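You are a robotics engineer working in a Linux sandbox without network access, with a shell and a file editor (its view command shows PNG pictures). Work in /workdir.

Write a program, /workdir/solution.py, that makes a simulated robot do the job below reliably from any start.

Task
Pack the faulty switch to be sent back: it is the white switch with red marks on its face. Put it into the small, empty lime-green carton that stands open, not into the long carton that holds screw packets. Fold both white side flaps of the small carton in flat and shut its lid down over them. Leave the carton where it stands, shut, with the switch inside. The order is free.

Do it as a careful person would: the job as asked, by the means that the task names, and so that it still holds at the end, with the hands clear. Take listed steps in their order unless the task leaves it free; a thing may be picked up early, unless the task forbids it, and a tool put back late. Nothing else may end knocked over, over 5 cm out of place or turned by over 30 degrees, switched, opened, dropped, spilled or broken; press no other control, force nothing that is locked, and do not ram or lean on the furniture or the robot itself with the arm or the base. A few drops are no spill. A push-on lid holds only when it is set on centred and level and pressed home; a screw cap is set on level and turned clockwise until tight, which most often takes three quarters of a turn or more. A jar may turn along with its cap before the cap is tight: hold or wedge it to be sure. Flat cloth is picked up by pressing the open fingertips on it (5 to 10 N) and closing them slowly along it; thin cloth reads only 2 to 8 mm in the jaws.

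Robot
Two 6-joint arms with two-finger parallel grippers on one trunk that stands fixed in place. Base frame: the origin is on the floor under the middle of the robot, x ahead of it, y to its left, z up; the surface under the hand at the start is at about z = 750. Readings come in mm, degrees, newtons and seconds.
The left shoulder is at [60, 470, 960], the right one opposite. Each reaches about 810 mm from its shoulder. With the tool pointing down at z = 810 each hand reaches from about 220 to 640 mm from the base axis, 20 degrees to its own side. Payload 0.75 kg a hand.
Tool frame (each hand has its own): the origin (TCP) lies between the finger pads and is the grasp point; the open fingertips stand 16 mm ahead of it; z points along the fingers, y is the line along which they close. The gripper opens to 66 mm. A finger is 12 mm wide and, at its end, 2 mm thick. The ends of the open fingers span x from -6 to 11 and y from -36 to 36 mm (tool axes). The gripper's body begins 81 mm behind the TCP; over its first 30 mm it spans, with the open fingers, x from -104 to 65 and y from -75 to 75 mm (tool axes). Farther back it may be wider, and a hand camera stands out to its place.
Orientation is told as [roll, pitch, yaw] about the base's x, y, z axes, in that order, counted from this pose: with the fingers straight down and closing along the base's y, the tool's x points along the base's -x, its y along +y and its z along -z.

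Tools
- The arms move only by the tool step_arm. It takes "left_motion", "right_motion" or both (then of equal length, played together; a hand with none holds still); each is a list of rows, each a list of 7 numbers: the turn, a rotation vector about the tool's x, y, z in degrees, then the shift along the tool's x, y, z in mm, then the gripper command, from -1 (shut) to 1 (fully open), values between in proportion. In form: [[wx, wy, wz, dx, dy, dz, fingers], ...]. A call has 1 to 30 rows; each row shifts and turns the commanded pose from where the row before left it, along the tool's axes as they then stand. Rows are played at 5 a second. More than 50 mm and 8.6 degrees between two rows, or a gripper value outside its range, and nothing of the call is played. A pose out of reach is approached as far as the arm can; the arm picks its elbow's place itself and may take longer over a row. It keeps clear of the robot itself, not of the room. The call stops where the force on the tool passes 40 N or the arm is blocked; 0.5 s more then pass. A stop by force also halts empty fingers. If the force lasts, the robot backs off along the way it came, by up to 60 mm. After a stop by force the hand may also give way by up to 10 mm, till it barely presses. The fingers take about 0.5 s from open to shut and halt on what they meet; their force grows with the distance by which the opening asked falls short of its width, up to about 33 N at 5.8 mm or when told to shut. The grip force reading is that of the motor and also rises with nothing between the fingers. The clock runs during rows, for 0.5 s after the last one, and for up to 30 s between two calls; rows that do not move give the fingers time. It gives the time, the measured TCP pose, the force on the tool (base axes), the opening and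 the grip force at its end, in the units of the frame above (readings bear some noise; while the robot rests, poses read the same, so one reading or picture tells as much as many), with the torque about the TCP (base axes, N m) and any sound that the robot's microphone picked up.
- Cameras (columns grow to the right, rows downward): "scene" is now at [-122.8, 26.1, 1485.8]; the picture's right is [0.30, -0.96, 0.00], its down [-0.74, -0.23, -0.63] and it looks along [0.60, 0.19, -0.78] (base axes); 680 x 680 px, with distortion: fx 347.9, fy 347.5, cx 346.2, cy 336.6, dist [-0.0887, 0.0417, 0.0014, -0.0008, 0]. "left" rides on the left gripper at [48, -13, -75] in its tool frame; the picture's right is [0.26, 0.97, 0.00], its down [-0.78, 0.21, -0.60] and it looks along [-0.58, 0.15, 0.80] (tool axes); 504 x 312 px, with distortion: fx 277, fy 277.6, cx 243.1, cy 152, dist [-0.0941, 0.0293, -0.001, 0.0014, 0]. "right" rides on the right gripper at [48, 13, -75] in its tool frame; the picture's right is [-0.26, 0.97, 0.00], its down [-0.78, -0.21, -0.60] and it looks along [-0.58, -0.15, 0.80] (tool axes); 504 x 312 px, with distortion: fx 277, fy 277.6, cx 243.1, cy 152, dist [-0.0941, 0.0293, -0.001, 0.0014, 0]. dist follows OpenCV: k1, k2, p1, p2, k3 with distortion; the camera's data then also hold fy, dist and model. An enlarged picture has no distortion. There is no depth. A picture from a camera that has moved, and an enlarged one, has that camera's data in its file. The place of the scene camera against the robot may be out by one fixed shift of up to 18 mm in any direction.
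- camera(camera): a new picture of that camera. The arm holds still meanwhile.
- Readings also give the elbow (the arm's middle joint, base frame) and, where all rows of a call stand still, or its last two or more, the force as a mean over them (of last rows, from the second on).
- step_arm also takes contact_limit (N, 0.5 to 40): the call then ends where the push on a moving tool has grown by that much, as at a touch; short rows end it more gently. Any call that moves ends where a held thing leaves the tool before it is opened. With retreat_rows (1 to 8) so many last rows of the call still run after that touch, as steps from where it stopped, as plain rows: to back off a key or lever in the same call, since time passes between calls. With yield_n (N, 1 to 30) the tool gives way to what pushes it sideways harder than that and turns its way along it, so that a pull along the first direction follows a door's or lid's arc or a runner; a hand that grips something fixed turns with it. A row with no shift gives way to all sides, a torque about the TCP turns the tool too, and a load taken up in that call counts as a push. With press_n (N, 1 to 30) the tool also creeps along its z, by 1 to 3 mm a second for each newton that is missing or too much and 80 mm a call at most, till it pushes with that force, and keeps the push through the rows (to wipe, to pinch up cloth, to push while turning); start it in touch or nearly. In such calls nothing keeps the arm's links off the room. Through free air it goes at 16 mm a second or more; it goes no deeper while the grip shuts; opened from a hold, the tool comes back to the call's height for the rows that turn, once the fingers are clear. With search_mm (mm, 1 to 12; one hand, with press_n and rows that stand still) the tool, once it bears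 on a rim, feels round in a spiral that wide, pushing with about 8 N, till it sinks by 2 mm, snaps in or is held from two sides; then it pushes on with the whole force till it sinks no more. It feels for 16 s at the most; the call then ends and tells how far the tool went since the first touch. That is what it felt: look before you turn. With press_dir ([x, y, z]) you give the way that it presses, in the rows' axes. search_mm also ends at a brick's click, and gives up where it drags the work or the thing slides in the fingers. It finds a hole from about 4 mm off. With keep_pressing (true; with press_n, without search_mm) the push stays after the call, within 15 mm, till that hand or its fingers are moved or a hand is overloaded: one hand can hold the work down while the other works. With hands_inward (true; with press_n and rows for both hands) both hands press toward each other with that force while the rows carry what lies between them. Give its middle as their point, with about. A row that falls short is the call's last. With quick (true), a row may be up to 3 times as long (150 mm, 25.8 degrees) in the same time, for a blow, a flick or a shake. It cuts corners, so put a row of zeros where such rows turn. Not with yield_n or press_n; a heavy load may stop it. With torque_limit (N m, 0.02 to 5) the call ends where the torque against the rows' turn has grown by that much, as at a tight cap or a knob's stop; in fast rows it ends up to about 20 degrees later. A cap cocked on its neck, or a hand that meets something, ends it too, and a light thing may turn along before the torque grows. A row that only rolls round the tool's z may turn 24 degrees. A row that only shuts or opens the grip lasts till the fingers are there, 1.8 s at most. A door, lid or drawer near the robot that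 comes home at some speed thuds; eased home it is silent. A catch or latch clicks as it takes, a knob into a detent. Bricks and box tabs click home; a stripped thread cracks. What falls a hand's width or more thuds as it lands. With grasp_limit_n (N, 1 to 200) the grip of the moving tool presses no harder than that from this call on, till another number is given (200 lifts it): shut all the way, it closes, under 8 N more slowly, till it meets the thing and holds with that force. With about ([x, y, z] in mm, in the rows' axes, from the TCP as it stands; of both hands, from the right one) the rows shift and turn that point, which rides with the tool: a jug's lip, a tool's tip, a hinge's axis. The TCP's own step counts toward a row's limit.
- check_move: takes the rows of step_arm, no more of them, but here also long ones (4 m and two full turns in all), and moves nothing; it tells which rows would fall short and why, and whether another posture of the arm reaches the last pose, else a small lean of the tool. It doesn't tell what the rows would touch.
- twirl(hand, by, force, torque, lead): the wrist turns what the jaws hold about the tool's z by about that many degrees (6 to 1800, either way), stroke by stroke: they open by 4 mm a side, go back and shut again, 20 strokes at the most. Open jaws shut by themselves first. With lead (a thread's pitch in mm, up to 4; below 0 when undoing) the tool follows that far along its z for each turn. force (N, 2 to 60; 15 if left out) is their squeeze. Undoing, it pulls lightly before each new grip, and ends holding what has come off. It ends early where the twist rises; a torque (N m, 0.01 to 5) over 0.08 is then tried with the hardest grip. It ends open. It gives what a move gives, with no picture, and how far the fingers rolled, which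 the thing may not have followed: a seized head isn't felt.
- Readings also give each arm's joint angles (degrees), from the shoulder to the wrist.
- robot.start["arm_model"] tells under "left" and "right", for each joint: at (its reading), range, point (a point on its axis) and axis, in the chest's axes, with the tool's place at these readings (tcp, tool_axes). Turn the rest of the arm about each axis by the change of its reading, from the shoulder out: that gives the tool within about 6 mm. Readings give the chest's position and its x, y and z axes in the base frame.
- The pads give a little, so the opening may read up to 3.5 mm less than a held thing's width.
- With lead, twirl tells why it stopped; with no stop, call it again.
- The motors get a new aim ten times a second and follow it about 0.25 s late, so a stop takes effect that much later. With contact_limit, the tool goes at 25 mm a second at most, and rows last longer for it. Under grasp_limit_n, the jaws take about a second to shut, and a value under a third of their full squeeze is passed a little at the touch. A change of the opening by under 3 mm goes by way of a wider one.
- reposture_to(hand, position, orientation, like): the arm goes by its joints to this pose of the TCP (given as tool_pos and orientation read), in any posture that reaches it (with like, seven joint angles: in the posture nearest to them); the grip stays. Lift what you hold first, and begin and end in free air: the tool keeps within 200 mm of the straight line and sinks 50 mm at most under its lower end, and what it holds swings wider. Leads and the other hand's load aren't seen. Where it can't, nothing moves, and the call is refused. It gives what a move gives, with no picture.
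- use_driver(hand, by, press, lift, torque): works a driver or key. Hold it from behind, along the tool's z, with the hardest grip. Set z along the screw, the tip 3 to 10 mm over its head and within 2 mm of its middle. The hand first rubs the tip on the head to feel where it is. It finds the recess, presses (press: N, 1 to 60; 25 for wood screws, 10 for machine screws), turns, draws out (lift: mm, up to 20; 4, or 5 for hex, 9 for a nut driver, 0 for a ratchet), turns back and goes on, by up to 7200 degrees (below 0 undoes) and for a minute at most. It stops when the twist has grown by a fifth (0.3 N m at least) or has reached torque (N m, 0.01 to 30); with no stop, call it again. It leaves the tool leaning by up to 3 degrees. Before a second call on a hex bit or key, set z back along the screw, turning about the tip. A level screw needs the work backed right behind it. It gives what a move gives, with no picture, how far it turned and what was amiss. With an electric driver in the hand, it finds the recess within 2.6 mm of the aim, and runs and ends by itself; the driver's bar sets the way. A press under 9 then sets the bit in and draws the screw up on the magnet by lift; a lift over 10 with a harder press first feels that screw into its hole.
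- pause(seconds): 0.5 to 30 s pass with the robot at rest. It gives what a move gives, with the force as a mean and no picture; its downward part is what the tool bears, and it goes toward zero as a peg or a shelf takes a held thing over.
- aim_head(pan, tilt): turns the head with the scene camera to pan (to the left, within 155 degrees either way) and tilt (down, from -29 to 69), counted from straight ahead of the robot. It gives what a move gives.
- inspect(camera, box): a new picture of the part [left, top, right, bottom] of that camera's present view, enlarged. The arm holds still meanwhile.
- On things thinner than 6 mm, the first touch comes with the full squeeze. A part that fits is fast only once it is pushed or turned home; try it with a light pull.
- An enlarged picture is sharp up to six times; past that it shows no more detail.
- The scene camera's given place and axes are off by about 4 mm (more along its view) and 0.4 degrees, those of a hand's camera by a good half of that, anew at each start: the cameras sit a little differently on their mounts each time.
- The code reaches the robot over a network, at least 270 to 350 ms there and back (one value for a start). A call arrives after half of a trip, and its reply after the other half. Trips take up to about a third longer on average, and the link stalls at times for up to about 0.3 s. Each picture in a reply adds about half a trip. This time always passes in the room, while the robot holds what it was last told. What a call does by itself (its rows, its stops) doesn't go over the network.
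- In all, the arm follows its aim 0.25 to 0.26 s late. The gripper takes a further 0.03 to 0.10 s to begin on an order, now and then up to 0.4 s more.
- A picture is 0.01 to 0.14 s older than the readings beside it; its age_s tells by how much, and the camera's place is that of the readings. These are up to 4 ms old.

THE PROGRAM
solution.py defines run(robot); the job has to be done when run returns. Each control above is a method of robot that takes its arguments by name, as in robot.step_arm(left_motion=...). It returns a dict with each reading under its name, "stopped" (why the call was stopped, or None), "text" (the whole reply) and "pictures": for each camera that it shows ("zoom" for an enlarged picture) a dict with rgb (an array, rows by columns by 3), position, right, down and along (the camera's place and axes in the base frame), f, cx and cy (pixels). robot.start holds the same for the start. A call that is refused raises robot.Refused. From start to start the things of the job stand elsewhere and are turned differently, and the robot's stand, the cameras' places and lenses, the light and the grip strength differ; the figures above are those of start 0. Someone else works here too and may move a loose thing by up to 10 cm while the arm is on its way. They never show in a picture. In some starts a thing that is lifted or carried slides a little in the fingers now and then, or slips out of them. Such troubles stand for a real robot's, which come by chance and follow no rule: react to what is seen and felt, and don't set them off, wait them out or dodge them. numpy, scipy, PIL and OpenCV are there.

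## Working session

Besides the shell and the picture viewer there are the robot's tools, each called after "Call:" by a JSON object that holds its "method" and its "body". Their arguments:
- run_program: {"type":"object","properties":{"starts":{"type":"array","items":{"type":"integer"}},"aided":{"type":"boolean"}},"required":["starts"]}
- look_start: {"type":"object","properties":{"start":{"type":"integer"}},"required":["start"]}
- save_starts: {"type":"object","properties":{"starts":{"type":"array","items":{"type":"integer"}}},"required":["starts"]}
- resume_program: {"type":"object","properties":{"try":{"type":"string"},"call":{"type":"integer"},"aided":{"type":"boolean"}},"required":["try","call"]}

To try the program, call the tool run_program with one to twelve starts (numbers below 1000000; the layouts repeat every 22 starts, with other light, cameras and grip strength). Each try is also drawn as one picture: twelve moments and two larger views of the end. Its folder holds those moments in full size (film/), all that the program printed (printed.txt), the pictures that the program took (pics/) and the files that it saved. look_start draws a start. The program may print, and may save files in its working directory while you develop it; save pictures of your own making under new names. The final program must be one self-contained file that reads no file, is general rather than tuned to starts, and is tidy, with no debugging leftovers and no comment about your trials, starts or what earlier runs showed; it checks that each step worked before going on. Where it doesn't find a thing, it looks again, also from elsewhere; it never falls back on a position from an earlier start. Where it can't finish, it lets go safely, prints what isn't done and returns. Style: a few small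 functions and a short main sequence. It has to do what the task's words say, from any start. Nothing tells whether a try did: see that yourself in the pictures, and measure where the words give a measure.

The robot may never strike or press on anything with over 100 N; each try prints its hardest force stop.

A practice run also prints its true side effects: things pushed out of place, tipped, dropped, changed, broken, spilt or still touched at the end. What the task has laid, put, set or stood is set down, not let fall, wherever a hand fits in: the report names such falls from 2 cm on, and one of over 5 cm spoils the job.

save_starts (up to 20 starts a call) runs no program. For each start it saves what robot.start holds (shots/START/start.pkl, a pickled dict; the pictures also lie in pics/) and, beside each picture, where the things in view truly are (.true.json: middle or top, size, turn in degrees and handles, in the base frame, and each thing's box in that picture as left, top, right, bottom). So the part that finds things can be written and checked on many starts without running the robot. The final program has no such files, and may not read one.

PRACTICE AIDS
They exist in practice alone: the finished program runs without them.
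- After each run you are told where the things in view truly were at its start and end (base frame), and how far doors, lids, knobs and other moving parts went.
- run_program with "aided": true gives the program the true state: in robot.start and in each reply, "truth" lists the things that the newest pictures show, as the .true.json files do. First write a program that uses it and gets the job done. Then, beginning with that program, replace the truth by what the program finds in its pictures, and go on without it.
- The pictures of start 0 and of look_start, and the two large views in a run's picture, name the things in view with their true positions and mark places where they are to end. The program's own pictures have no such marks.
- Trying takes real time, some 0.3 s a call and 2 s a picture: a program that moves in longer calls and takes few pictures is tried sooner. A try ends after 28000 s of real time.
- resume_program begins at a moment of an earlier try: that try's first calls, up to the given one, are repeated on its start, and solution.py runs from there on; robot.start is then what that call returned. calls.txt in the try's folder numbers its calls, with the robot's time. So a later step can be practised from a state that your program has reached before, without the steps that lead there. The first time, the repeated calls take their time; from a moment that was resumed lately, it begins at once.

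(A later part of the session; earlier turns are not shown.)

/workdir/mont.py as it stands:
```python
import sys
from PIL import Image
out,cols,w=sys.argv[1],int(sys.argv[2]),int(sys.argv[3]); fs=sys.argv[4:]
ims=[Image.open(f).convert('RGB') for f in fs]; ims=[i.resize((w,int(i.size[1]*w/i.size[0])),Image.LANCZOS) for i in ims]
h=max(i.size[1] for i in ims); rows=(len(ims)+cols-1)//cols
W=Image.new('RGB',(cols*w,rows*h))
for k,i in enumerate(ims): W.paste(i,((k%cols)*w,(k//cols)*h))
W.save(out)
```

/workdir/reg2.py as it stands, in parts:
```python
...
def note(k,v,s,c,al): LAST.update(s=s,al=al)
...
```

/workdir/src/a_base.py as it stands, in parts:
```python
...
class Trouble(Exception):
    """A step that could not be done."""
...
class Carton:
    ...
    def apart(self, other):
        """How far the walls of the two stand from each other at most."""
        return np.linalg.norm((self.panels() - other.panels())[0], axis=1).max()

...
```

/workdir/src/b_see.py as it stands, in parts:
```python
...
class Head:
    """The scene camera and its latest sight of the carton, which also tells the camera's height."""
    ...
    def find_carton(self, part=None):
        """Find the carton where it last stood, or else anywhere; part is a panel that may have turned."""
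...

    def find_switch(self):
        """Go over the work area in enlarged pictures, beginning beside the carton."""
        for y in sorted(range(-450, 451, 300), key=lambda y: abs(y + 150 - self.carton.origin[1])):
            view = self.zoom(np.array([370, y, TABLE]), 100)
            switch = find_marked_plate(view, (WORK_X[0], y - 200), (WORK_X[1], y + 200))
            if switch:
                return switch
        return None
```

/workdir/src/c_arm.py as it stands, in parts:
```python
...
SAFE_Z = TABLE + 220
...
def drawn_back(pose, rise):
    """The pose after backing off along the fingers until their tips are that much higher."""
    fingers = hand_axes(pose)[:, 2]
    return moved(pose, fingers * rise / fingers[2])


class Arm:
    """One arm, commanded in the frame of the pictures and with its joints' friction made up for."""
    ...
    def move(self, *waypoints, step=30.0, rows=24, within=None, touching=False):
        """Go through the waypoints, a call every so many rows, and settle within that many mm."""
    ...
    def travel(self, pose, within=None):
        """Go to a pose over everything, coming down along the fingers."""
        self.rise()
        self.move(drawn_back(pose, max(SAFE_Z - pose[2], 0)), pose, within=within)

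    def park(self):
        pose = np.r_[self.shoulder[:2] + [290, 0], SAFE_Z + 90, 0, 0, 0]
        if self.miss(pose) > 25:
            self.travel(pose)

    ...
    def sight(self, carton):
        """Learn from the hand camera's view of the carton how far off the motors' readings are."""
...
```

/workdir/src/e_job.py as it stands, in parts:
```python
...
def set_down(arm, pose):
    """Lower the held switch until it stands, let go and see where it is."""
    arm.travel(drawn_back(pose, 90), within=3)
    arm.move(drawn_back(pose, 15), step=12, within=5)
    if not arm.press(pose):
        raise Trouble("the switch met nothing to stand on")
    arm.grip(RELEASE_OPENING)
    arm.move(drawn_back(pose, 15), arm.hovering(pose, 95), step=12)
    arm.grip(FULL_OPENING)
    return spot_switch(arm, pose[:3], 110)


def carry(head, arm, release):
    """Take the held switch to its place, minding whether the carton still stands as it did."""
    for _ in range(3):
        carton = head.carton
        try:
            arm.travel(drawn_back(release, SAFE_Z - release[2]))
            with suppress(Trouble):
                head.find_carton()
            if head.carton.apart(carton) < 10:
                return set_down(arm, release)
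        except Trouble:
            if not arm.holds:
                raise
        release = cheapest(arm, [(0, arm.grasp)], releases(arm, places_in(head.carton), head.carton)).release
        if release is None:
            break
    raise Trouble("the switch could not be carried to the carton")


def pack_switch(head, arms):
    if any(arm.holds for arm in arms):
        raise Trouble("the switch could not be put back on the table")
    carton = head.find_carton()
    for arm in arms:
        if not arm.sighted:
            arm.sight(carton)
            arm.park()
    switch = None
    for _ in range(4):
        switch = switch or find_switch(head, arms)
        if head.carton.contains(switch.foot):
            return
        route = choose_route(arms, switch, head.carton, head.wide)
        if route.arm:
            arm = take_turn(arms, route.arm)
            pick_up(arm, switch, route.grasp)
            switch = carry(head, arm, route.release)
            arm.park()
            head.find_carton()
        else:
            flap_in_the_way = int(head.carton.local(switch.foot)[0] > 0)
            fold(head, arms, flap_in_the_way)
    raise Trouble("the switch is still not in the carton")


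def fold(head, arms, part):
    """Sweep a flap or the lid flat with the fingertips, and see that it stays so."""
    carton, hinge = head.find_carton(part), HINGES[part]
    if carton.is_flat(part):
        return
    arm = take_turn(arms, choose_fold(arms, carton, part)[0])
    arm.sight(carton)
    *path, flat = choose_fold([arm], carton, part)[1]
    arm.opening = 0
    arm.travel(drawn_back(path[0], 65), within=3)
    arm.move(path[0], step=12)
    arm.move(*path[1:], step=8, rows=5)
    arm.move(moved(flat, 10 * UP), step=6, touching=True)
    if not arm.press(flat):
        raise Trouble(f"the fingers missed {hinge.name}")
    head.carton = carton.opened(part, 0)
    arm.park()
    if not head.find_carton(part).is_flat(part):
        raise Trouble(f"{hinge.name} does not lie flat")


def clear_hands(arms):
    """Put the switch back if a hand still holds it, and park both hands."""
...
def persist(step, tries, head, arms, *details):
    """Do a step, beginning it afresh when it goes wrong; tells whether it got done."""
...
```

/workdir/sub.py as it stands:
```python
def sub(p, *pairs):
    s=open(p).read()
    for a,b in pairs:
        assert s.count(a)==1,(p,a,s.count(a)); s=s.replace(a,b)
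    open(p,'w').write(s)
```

View /workdir/start0/pics/000_scene.png

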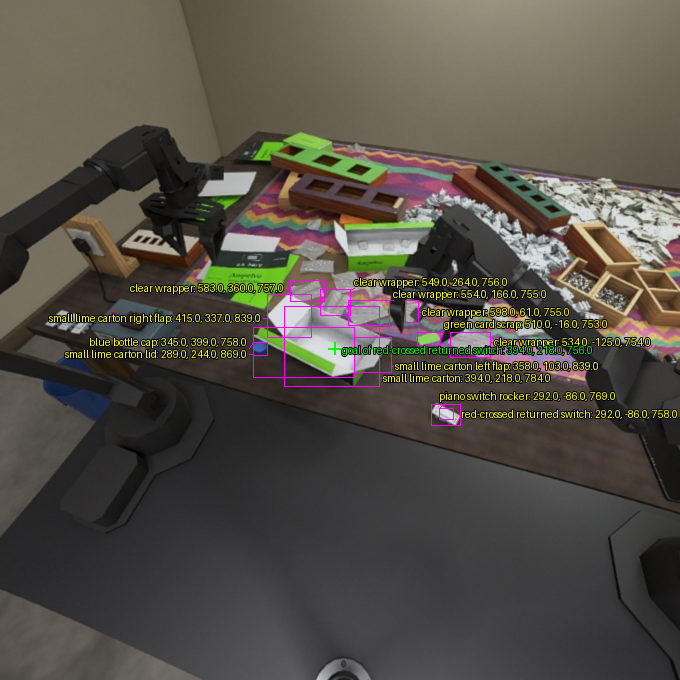

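```bash
cd /workdir; ls; ls runs | tail -30; cat reg2.py; cat lg.sh; cat exp/fold_only.py; ls exp; nproc
```

```text
__pycache__
an1.py
an2.py
an3.py
an4.py
build.sh
exp
fitdev.py
fl.sh
lg.sh
mkreg.py
mont.py
pics
reg.py
reg2.py
runs
shots
solution.py
src
src_v1
src_v2
src_v3
start0
sub.py
t1.py
t10.py
t11.py
t2.py
t3.py
t4.py
t5.py
t6.py
t7.py
t8.py
t9.py
tab.py
012_start35
013_start36
013_start38
013_start40
013_start42
013_start44
013_start46
013_start48
013_start53
014_start45
014_start46
014_start48
015_start34
015_start41
015_start45
015_start46
016_start34
016_start41
016_start45
016_start46
017_start34
017_start39
017_start45
017_start46
018_start68
018_start71
018_start76
018_start77
018_start81
018_start83
import pickle,sys,time,re,collections,os
os.environ['OMP_NUM_THREADS']=os.environ['OPENBLAS_NUM_THREADS']='1'
from multiprocessing import Pool
src=open('src/a_base.py').read()+open('src/b_see.py').read()
for a in sys.argv[2:]:
    k,v=a.split('=>'); assert k in src,k; src=src.replace(k,v)
exec(src); cv2.setNumThreads(1)
np.set_printoptions(precision=0,suppress=True,linewidth=200)
LAST={}
def note(k,v,s,c,al): LAST.update(s=s,al=al)
mode=sys.argv[1]
mk=lambda r:Carton(np.r_[r[0][:2],750],rotation(r[1]*UP),tuple(0 if a<20 else 130.4 for a in r[2]))
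TILT=float(os.environ.get('TILT',2))
def hand(c):
    v=View(c['pic']); g=mk(c['head']); v.hidden=c['hidden']
    s=locate_carton(v,[g]+[replace(g,origin=g.origin+d) for d in product((-12,12),repeat=3)],(15,TILT))
    tip=v.position+v.axes@[0,-10,100]; mid=g.origin+130*UP
    return c['name'],LAST['s'],np.r_[g.world(s.local(tip))-tip,g.world(s.local(mid))-mid,turn_between(s.axes,g.axes)] if s else None
def head(c):
    v=View(c['pic']); v.position[2]-=c['dz']; T=c['truth'][2]
    part=2 if T[2]<125 else 1 if T[1]<100 else 0
    g=replace(mk(c['res']),angles=tuple(T)).opened(part,0)
    s=locate_carton(v,[g]+[g.opened(part,a) for a in (0,25,60,100,160)],(.3,.1))
    al=LAST['al']; return c['name'],LAST['s'],T,np.array(s.angles) if s else None,max(al[:2]+al[6:10]),max(al[2:6]+al[10:])
C=[c for c in pickle.load(open('/tmp/cases.pkl','rb')) if re.search(os.environ.get('PAT',''),c['name'])]
with Pool() as P:
  if mode=='hand':
    R=P.map(hand,[c for c in C if c['hand'] and all(a<20 or a>120 for a in c['head'][2]) and c['head'][2][2]>100]); G=collections.defaultdict(list)
    for n,s,d in R:
        if d is None: print('none',n,s)
        else: G[n.split()[0],n.split('_')[-1]].append((n,s,d))
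    dev=[]
    for k,L in G.items():
        if len(L)<3: continue
        m=np.median([d for _,_,d in L],0)
        for n,s,d in L:
            dev.append(d-m)
            if np.linalg.norm((d-m)[:3])>9: print(n,s,d-m)
    dev=np.array(dev); print(len(dev),'rms',np.sqrt((dev**2).mean(0)).round(1).tolist())
  else:
    R=P.map(head,[c for c in C if not c['hand'] and c['truth'] and len(c['truth'][2])==3 and min(c['truth'][2])<100])
    for r in R:
        if r[3] is None or abs(r[3]-r[2]).max()>3 or r[4]-r[5]<15: print(*r)
    print(len(R), 'min support',min(r[1] for r in R))
#!/bin/bash
# short view of logs
for d in "$@"; do echo "== $d"; grep -v "^play\|^grip" $d/log.txt | sed 's/\[[-0-9. inf]*\]$//' | cut -c1-170; grep "stopped" $d/log.txt | cut -c1-260; grep "^play" $d/log.txt | tail -1 | cut -c1-200; done


def run(robot):
    arms = [Arm(robot, side) for side in ("right", "left")]
    clear_hands(arms)
    head = Head(robot)
    head.find_carton()
    for part in range(3):
        persist(fold, 1, head, arms, part)
e1.py
e2.py
e3.py
e4.py
fold_only.py
lib0.py
2
```

```bash
cd /workdir; ls /tmp/cases.pkl; time python3 reg2.py hand
```

```text
/tmp/cases.pkl
95 rms [1.5, 1.4, 1.3, 0.6, 0.7, 0.7, 0.3, 0.4, 0.2]
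real	2m49.045s
user	5m31.205s
sys	0m0.815s
```

```bash
cd /workdir; ls runs/018_start68 runs/018_start68/pics; cat runs/018_start68/printed.txt; cut -c1-200 runs/018_start68/log.txt | head -70
```

```text
runs/018_start68:
calls.txt
film
film.png
fit01.png
fit02.png
fit03.png
fit04.png
fit05.png
fit06.png
fit07.png
fit08.png
fit09.png
fit10.png
fit11.png
fit12.png
fit13.png
fit14.png
fit15.png
log.txt
pics
printed.txt
solution.py

runs/018_start68/pics:
000_left.json
000_left.png
000_right.json
000_right.png
000_scene.json
000_scene.png
005_scene.json
005_scene.png
006_zoom.json
006_zoom.png
009_right.json
009_right.png
013_left.json
013_left.png
016_zoom.json
016_zoom.png
017_zoom.json
017_zoom.png
020_right.json
020_right.png
022_right.json
022_right.png
038_zoom.json
038_zoom.png
054_right.json
054_right.png
060_zoom.json
060_zoom.png
061_zoom.json
061_zoom.png
064_right.json
064_right.png
089_zoom.json
089_zoom.png
090_zoom.json
090_zoom.png
093_right.json
093_right.png
116_zoom.json
116_zoom.png
117_zoom.json
117_zoom.png
120_right.json
120_right.png
149_zoom.json
149_zoom.png
Done: the switch is in the carton, with the flaps folded in and the lid shut.
play r 2.6 travel<park [ 348 -471 1065    1    1    0] err [-2.2 -0.5  4.8] Fz 7.7 gap 66.0   
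play l 6.9 travel<park [ 348  471 1064    1   -1    0] err [-2.1  0.7  3.6] Fz -8.7 gap 66.0   
fit 1 177.5 [ 353.9 -112.9  752.4] -75.6 [130. 130. 130.] [175. 172. 172. 178. 170. 158. 175. 164. 175. 175. 144. -50.]
fit 2 148.5 [ 356.3 -114.9  747.4] -75.4 [130.2 130.  130. ] [147. 148. 147.]
play r 15.9 travel<sight [ 261 -230 1010    1    0   50] err [ 0.8 -0.1  0.3] Fz -4.8 gap 66.0   
fit 3 99.0 [ 357.6 -107.   745. ] -74.3 [130.2 130.1 130. ] [94. 93. 94. 89. 94. 99. 92. 89. 96. 94. 99. 89. 96. 94. 94. 89. 89. 96. 89. 92. 94. 92. 89. 96. 94. 96. 89.]
sight right [0. 0. 0.] [-5.4 -2.7  5.8] [-0.8 -0.4 -1. ]
play r 22.5 travel<park [ 349 -469 1059    0    1    0] err [-0.9  1.2 -1.3] Fz -9.2 gap 66.0   
play l 26.8 travel<sight [ 287   18 1015    1    0  -63] err [-1.1 -0.6  5.1] Fz -10.3 gap 66.0   
fit 4 148.5 [ 345.9 -130.4  754.9] -75.5 [130.3 130.  130. ] [142. 142. 142. -81. 142.  28. -78. -64. -91. 142. 144. 116. 142. 142. 141. 140. 142. 142. 142. 142. 116. 142. 148. 144. 117. 138. 142.]
sight left [0. 0. 0.] [ 3.3  4.8 -0.7] [ 2.3 -1.5  0.1]
play l 35.0 travel<park [ 348  471 1063    1   -1    0] err [-2.5  1.1  3.3] Fz -8.9 gap 66.0   
routes (np.float64(28.9), 'right', array([ 249., -488.,  754.,    0.,    0.,  -30.]), array([ 356., -115.,  755.,    0.,    0.,  195.]))
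play r 45.6 travel<line_up [ 233 -477  840    0    1  -30] err [-0.6  2.4  1.2] Fz 7.8 gap 46.0   
spot [ 249.5 -491.1  751.8] -30.6
play r 47.8 line_up<pick_up [ 243 -486  800    0    1  -30] err [-0.3  1.5 -1.2] Fz 7.0 gap 46.0   
spot [ 250.1 -491.6  751.6] -30.8
play r 50.2 pick_up<pack_switch [ 253 -489  769    0    0  -30] err [ 2.5  2.4 -1.1] Fz 5.8 gap 46.0   
play r 51.5 pick_up<pack_switch [ 251 -490  771    0    0  -31] err [0.5 1.8 0.4] Fz -9.9 gap 46.0   
play r 52.5 press<pick_up [ 250 -491  763    0    0  -31] err [ 0.1  0.7 -0.3] Fz 6.8 gap 46.0   
play r 53.6 press<pick_up [ 253 -490  761    0    0  -31] err [2.9 1.9 0.6] Fz 6.9 gap 46.0   
play r 54.7 press<pick_up [ 251 -491  758    0    0  -31] err [ 0.8  0.9 -0.1] Fz 6.8 gap 46.0   
play r 55.8 press<pick_up [ 250 -491  756    0    0  -31] err [0.2 0.8 0.6] Fz 21.4 gap 46.4   
play r 56.9 press<pick_up [ 251 -489  759    0    1  -32] err [0.6 2.1 1. ] Fz -11.0 gap 46.0   
grip r 58.8 pick_up<pack_switch [ 250 -488  759    0    1  -31] err  Fz -6.3 gap 24.4   
play r 61.9 rise<travel [ 251 -494  972    1    0  -33] err [ 1.5 -3.7  1.5] Fz -9.7 gap 24.4   
play r 67.6 travel<carry [ 330 -219  973    1    0  132] err [ 2.5 -1.1  3. ] Fz -6.7 gap 24.4   
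play r 70.5 travel<carry [ 358 -116  973    0    0  195] err [ 1.6 -0.7  2.5] Fz -6.7 gap 24.4   
fit 5 111.0 [ 356.1 -115.1  749.9] -75.5 [130.2 130.1 130. ] [111. 111. 108.]
play r 73.7 travel<set_down [ 356 -116  845    0    0  195] err [-0.  -0.7  0.3] Fz 4.9 gap 24.4   
play r 76.0 set_down<carry [ 357 -116  770    0    0  195] err [ 0.3 -0.8 -0.2] Fz 5.0 gap 24.4   
play r 77.1 press<set_down [ 355 -116  762    0    0  195] err [-1.1 -1.  -0.2] Fz 5.7 gap 24.4   
play r 78.2 press<set_down [ 355 -116  762    0    0  195] err [-0.9 -0.6  2.2] Fz 10.7 gap 24.4   
play r 79.3 press<set_down [ 356 -115  762    0    0  195] err [-0.2  0.2  4.7] Fz 12.5 gap 24.4   
play r 80.4 press<set_down [ 357 -114  762    0    0  194] err [0.7 0.7 6.9] Fz 15.6 gap 24.4   
play r 81.7 press<set_down [ 358 -113  762    0    0  195] err [1.6 1.7 9.3] Fz 17.4 gap 24.4   
play r 82.8 press<set_down [ 358 -113  762    0    0  195] err [ 1.8  2.  11.8] Fz 20.8 gap 24.4   
play r 83.9 press<set_down [ 358 -113  762    0    0  195] err [-0.2 -0.2 -2. ] Fz 3.0 gap 24.4   
grip r 86.2 set_down<carry [ 358 -114  762    0    0  195] err  Fz 0.2 gap 38.4   
play r 88.8 set_down<carry [ 376 -113  843    0   -1  195] err [ 0.4 -3.3 -6.6] Fz -9.2 gap 38.4   
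grip r 90.9 set_down<carry [ 377 -113  845    0   -1  195] err  Fz -5.7 gap 66.0   
spot [ 351.9 -111.3  750. ] 14.8
play r 93.7 rise<travel [ 378 -111  967    0   -1  194] err [ 0.2  0.3 -3.4] Fz -8.6 gap 66.0   
play r 99.5 travel<park [ 351 -415 1049    0    1   28] err [-2.7  4.   2.1] Fz 3.0 gap 66.0   
play r 101.6 travel<park [ 350 -470 1060    0    0    0] err [-0.1 -0.1 -0.4] Fz -9.1 gap 66.0   
fit 6 144.0 [ 356.2 -115.1  749.9] -75.5 [130.3 130.1 130. ] [144. 144. 144.]
fit 7 148.0 [ 356.2 -115.1  749.9] -75.5 [130.4 130.1 130. ] [146.  16.  14.   9.  40. 140. 148. 148.  16.  16.  15.  14.   9.  10.  40.  40. 140. 142.]
play r 108.6 travel<sight [ 262 -233 1011    1   -1   50] err [ 1.8 -2.3  1. ] Fz -5.1 gap 66.0   
fit 8 96.0 [ 356.4 -114.5  750.1] -75.4 [130.4 130.1 130. ] [94. 94. 92. 91. 92. 94. 94. 94. 96. 94. 94. 94. 92. 92. 94. 94. 94. 94. 86. 95. 96. 94. 94. 94. 94. 94. 94.]
sight right [-5.4 -2.7  5.8] [-0.5 -0.5 -0.1] [-0. -0. -0.]
play r 116.4 travel<fold [316  58 894   9   0 105] err [ 2.8  1.4 -1.3] Fz -2.4 gap 0.0   
play r 117.7 travel<fold [315  57 894   9   0 104] err [ 1.4  1.2 -1.3] Fz -3.7 gap 0.0   
play r 119.9 fold<persist [322  53 827   7  -3 104] err [ 0.4 -0.1 -2.7] Fz 5.7 gap 0.0   
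play r 121.8 fold<persist [325  27 838   6  -8 105] err [-0.4 -3.6 -9.2] Fz -2.9 gap 0.0   
play r 123.7 fold<persist [332   7 868   4 -10 104] err [1.4 2.4 2.6] Fz -1.4 gap 0.0   
play r 125.6 fold<persist [336 -23 862   3 -10 105] err [-1.  -0.9 -0.7] Fz 0.0 gap 0.0   
play r 127.5 fold<persist [343 -43 853   2  -7 104] err [ 0.4 -1.3  1. ] Fz -1.7 gap 0.0   
play r 129.4 fold<persist [345 -56 835   1  -3 105] err [-1.1 -0.3  0.2] Fz -3.3 gap 0.0   
play r 130.9 fold<persist [347 -61 823   1  -1 105] err [ 0.1 -0.7  0.9] Fz -3.7 gap 0.0   
play r 132.0 fold<persist [348 -62 824   0   0 104] err [ 0.4 -0.4  0.2] Fz -3.4 gap 0.0   
play r 133.1 press<fold [347 -62 821   0   0 104] err [-0.8 -0.3  0.1] Fz 1.8 gap 0.0  thud 
play r 134.2 press<fold [347 -61 821   0   0 104] err [-0.3  0.3  2.5] Fz 5.1 gap 0.0   
play r 135.3 press<fold [348 -60 821   0   0 104] err [0.6 1.3 5.1] Fz 8.3 gap 0.0   
play r 136.3 press<fold [349 -60 821   0   0 104] err [1.2 1.7 7.3] Fz 15.6 gap 0.0   
play r 137.4 press<fold [349 -60 821   0   1 104] err [1.3 1.7 9.5] Fz 17.3 gap 0.0   
play r 138.5 press<fold [349 -59 820   1   1 104] err [ 1.6  2.3 12. ] Fz 20.0 gap 0.0   
play r 139.8 press<fold [349 -59 821   1   1 104] err [ 0.2  0.1 -1.7] Fz 3.0 gap 0.0   
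play r 142.3 rise<travel [348 -64 969   1   1 104] err [ 0.6 -2.6 -0.8] Fz -9.0 gap 0.0   
play r 146.5 travel<park [ 348 -471 1063    1    1    0] err [-2.4 -1.4  2.7] Fz -6.4 gap 0.0   
fit 9 194.0 [ 357.2 -113.7  750. ] -75.6 [  0.  130.2 130. ] [194. 194. 174. 137. 141.  70. 194. 194. 194. 194. 150. 150. 136. 137. 141. 141.  70.  70.]
```

```bash
cd /workdir; for d in runs/*; do if [ -f $d/log.txt ] && grep -q "pick_up" $d/log.txt; then echo -n "$(basename $d) "; fi; done; echo; grep -h "^trouble" runs/01[0-8]*/log.txt | cut -c1-150 | sort | uniq -c; grep -il "slip\|left the\|someone" runs/*/calls.txt runs/*/printed.txt | head; head -30 runs/018_start68/calls.txt | cut -c1-200
```

```text
008_start7 009_start1 009_start14 009_start6 010_start21 010_start6 010_start8 012_start28 012_start30 012_start35 013_start36 013_start38 013_start40 013_start42 013_start44 013_start46 013_start48 013_start53 017_start34 017_start39 017_start45 017_start46 018_start68 018_start71 018_start76 018_start77 018_start81 018_start83 
      5 trouble the carton has been moved
      1 trouble the left arm was stopped in row 5 (left hand): the force on the tool passed its limit at 40 N (the readings are from after the stop); the comm
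      8 trouble the lid does not lie flat
      5 trouble the right arm was held back
      1 trouble the right arm was stopped in row 1 (right hand): the force on the tool passed its limit at 40 N (the readings are from after the stop); the co
      1 trouble the right arm was stopped in row 1 (right hand): the force on the tool passed its limit at 41 N (the readings are from after the stop); the co
      1 trouble the right arm was stopped in row 1 (right hand): the force on the tool passed its limit at 46 N (the readings are from after the stop); the co
      1 trouble the right arm was stopped in row 1 (right hand): the force on the tool passed its limit at 53 N (the readings are from after the stop); the co
      3 trouble the second side flap does not lie flat
      6 trouble the switch cannot be taken where it was
      6 trouble the switch is no longer where it was
      1 trouble the switch is still not in the carton
      1 trouble the switch with the red marks was not found
1 2.6 s step_arm
2 6.9 s step_arm
3 8.7 s aim_head
4 9.1 s camera
5 12.2 s inspect
6 15.9 s step_arm
7 16.2 s camera
8 22.5 s step_arm
9 26.8 s step_arm
10 27.2 s camera
11 35.0 s step_arm
12 35.4 s inspect
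13 36.1 s inspect
14 45.6 s step_arm
15 46.0 s camera
16 47.8 s step_arm
17 48.2 s camera
18 50.2 s step_arm
19 51.5 s step_arm
20 52.5 s step_arm
21 53.6 s step_arm
22 54.7 s step_arm
23 55.8 s step_arm
24 56.9 s step_arm
25 58.8 s step_arm
26 61.9 s step_arm
27 67.6 s step_arm
28 70.5 s step_arm
29 70.9 s inspect
30 73.7 s step_arm
```

```bash
cd /workdir; python3 mont.py /tmp/m.png 3 500 runs/018_start68/pics/020_right.png runs/018_start68/pics/022_right.png runs/018_start68/pics/054_right.png runs/018_start68/pics/017_zoom.png runs/018_start68/pics/038_zoom.png runs/018_start68/pics/005_scene.png; python3 -c "
import json;d=json.load(open('shots/0/pics/000_scene.true.json'))
for x in (d if isinstance(d,list) else d.values()): print(x)" | cut -c1-300
```

```text
0.0
[{'name': 'red-crossed returned switch', 'centre': [292.0, -86.0, 758.0], 'size': [58.0, 27.0, 17.0], 'yaw': 73.0, 'tilt': 0, 'foot_top_z': [750.0, 767.0], 'box': [431, 404, 460, 425]}, {'name': 'small lime carton', 'centre': [394.0, 218.0, 784.0], 'size': [200.0, 125.0, 65.0], 'yaw': 76.0, 'tilt': 
```

View /tmp/m.png

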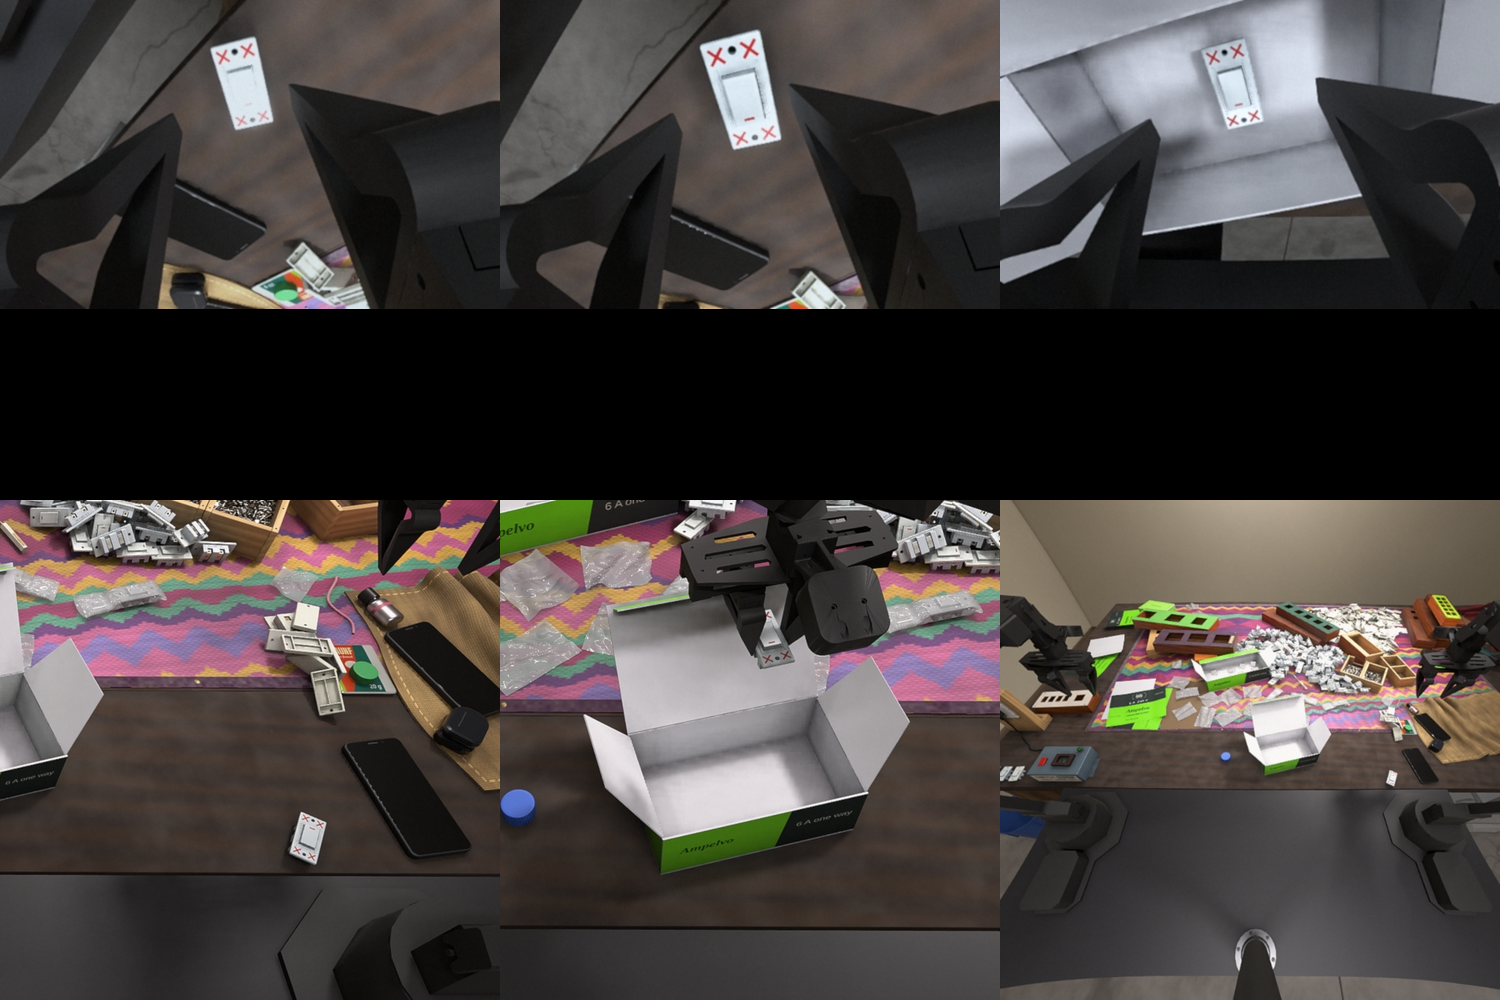

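```bash
cd /workdir; grep -c "no longer where\|has been moved\|cannot be taken" runs/0*/log.txt | grep -v ":0"; for r in $(grep -l "no longer where\|has been moved" runs/0*/log.txt); do echo == $r; grep -B3 -m1 "no longer where\|has been moved" $r | cut -c1-220; done
```

```text
runs/010_start9/log.txt:6
runs/012_start31/log.txt:6
runs/013_start42/log.txt:1
runs/017_start39/log.txt:1
runs/017_start45/log.txt:1
runs/018_start83/log.txt:2
== runs/012_start31/log.txt
routes (np.float64(92.8), 'left', array([382.,  62., 754.,   3.,  25., -96.]), array([409., 248., 764.,  -5.,  -8., 105.])) (np.float64(126.1), 'right', array([381.,  51., 754.,   3.,  30., -96.]), array([331., -50., 753
play l 50.0 travel<line_up [379  21 959  15   9 -97] err [  0.7   0.8 -19.7] Fz 6.1 gap 46.0   T [411 244 782] -165 0 [130 130.3 130.1] sw [383 56 758] 83 0
spot None
trouble the switch is no longer where it was
== runs/013_start42/log.txt
play r 105.1 travel<sight [ 264  -96 1014    1    0   62] err [ 2.6 -3.4  3.7] Fz -9.3 gap 66.0   T [341 51 782] 112 0 [130.1 130.1 130.2] sw [372 23 760] 27 0
fit 8 118.5 [328.   36.1 753.8] 110.5 [131.1 131.3 131.1] [ 91. 118. -20.]
sight right [-32.7 -10.7   0.7] [20.5  0.1 -2.2] [0.5 2.9 1.6]
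trouble the carton has been moved
== runs/017_start39/log.txt
play r 308.1 travel<sight [ 230 -162 1009    0    0   61] err [ 0.1 -1.2 -0.9] Fz -5.7 gap 65.9   T [291 -37 782] -87 0 [0 0 -0] sw [292 -35 760] -177 0
fit 20 85.5 [315.4 -25.7 738.8] -87.0 [0.  0.  7.2] [71. 70. 69. 70. 69. 55. 55. 68. 68. 80. 71. 80. 72. 71. 70. 84. 77. 76. 70. 86. 78. 70. 70. 78. 53. 70. 70.]
sight right [ 9.5 12.5  0.3] [31.4  1.3 24. ] [-1.2  9.1  0.4]
trouble the carton has been moved
== runs/017_start45/log.txt
play l 207.6 travel<sight [ 295  160 1010    0    0  -52] err [-1.  -1.2  0.3] Fz -7.5 gap 65.6   T [378 52 782] -76 0 [-0 -0 131.2] sw [376 54 760] -165 0
fit 14 155.5 [394.1  39.1 744.3] -76.0 [  1.6   1.4 133.4] [142. 140. 156. 143. 141. 137. 130. 137. 139. 137. 137. 137. 137. 137. 142. 142. 137. 142. 139. 144. 142. 141. 137. 141. 137. 137. 139.]
sight left [14.6 -0.2 -1.1] [13.6 -4.3 15.8] [ 1.6  4.4 -0.1]
trouble the carton has been moved
== runs/018_start83/log.txt
play r 250.5 travel<sight [ 236 -174 1009    0    0   59] err [-1.  -0.7 -1.3] Fz -5.8 gap 65.9   
fit 17 94.5 [335.1 -40.  730.6] -84.2 [ 0.   0.  17.8] [ 49.  28.  54.  54.  44.  62.  44.  48.  24.  66. -48.  50.  54.   2.  72.  53.  66.  12.  -2.  94.  58.  86.  44.  60.  52.  52.  53.]
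sight right [ 9.7  8.7 -1.6] [45.   0.2 37.2] [-1.1 13.1  0.5]
trouble the carton has been moved
```

```bash
cd /workdir; cat > /tmp/p.py <<'EOF'
from sub import sub
sub('src/b_see.py',
('''    def find_switch(self):
        """Go over''','''    def carton_stays(self):
        """Look again whether the carton stands as it did."""
        before = self.carton
        with suppress(Trouble):
            self.find_carton()
        return self.carton.apart(before) < 10

    def find_switch(self):
        """Go over'''))
sub('src/e_job.py',
('''        carton = head.carton
        try:
            arm.travel(drawn_back(release, SAFE_Z - release[2]))
            with suppress(Trouble):
                head.find_carton()
            if head.carton.apart(carton) < 10:
''','''        try:
            arm.travel(drawn_back(release, SAFE_Z - release[2]))
            if head.carton_stays():
'''),
('''    arm.travel(drawn_back(pose, 90), within=3)
''','''    arm.travel(drawn_back(pose, 90), within=3)
    if not arm.holds:
        raise Trouble("the switch has slipped out of the fingers")
'''),
('''def pack_switch(head, arms):
    if any(arm.holds for arm in arms):
        raise Trouble("the switch could not be put back on the table")
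    carton = head.find_carton()
    for arm in arms:
        if not arm.sighted:
            arm.sight(carton)
            arm.park()
    switch = None
''','''def calibrate(head, arm):
    """Bring the arm's readings into line with the scene camera, by the carton that both see."""
    arm.sight(head.carton)
    arm.park()
    if not head.carton_stays():
        arm.sighted = False
        raise Trouble("the carton has been moved")


def pack_switch(head, arms):
    if any(arm.holds for arm in arms):
        raise Trouble("the switch could not be put back on the table")
    head.find_carton()
    for arm in arms:
        if not arm.sighted:
            calibrate(head, arm)
    switch = None
'''),
('''    arm.move(path[0], step=12)
''','''    if not head.carton_stays():
        raise Trouble("the carton has been moved")
    arm.move(path[0], step=12)
'''))
EOF
python3 /tmp/p.py
cat > exp/drop.py <<'EOF'


_send = Arm.send
_S = {"rows": 0, "done": False}


def _dropping_send(self, rows):
    if self.holds and not _S["done"] and rows[0][6] == -1:
        at = _S.setdefault("at", [3, 9, 14, 19, 24][int(abs(self.robot.start["left_tool_pos"][0]) * 10) % 5])
        k = at - _S["rows"]
        _S["rows"] += len(rows)
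        if k < len(rows):
            k = max(min(k, len(rows) - 3), 0)
            for r in rows[k:k + 3]:
                r[6] = 0.0
            _S["done"] = True
            note("DROP", at)
    _send(self, rows)


Arm.send = _dropping_send


def run(robot):
    arms = [Arm(robot, side) for side in ("right", "left")]
    clear_hands(arms)
    head = Head(robot)
    print(persist(pack_switch, 2, head, arms))
EOF
./build.sh exp/drop.py
```

```text
(no output)
```

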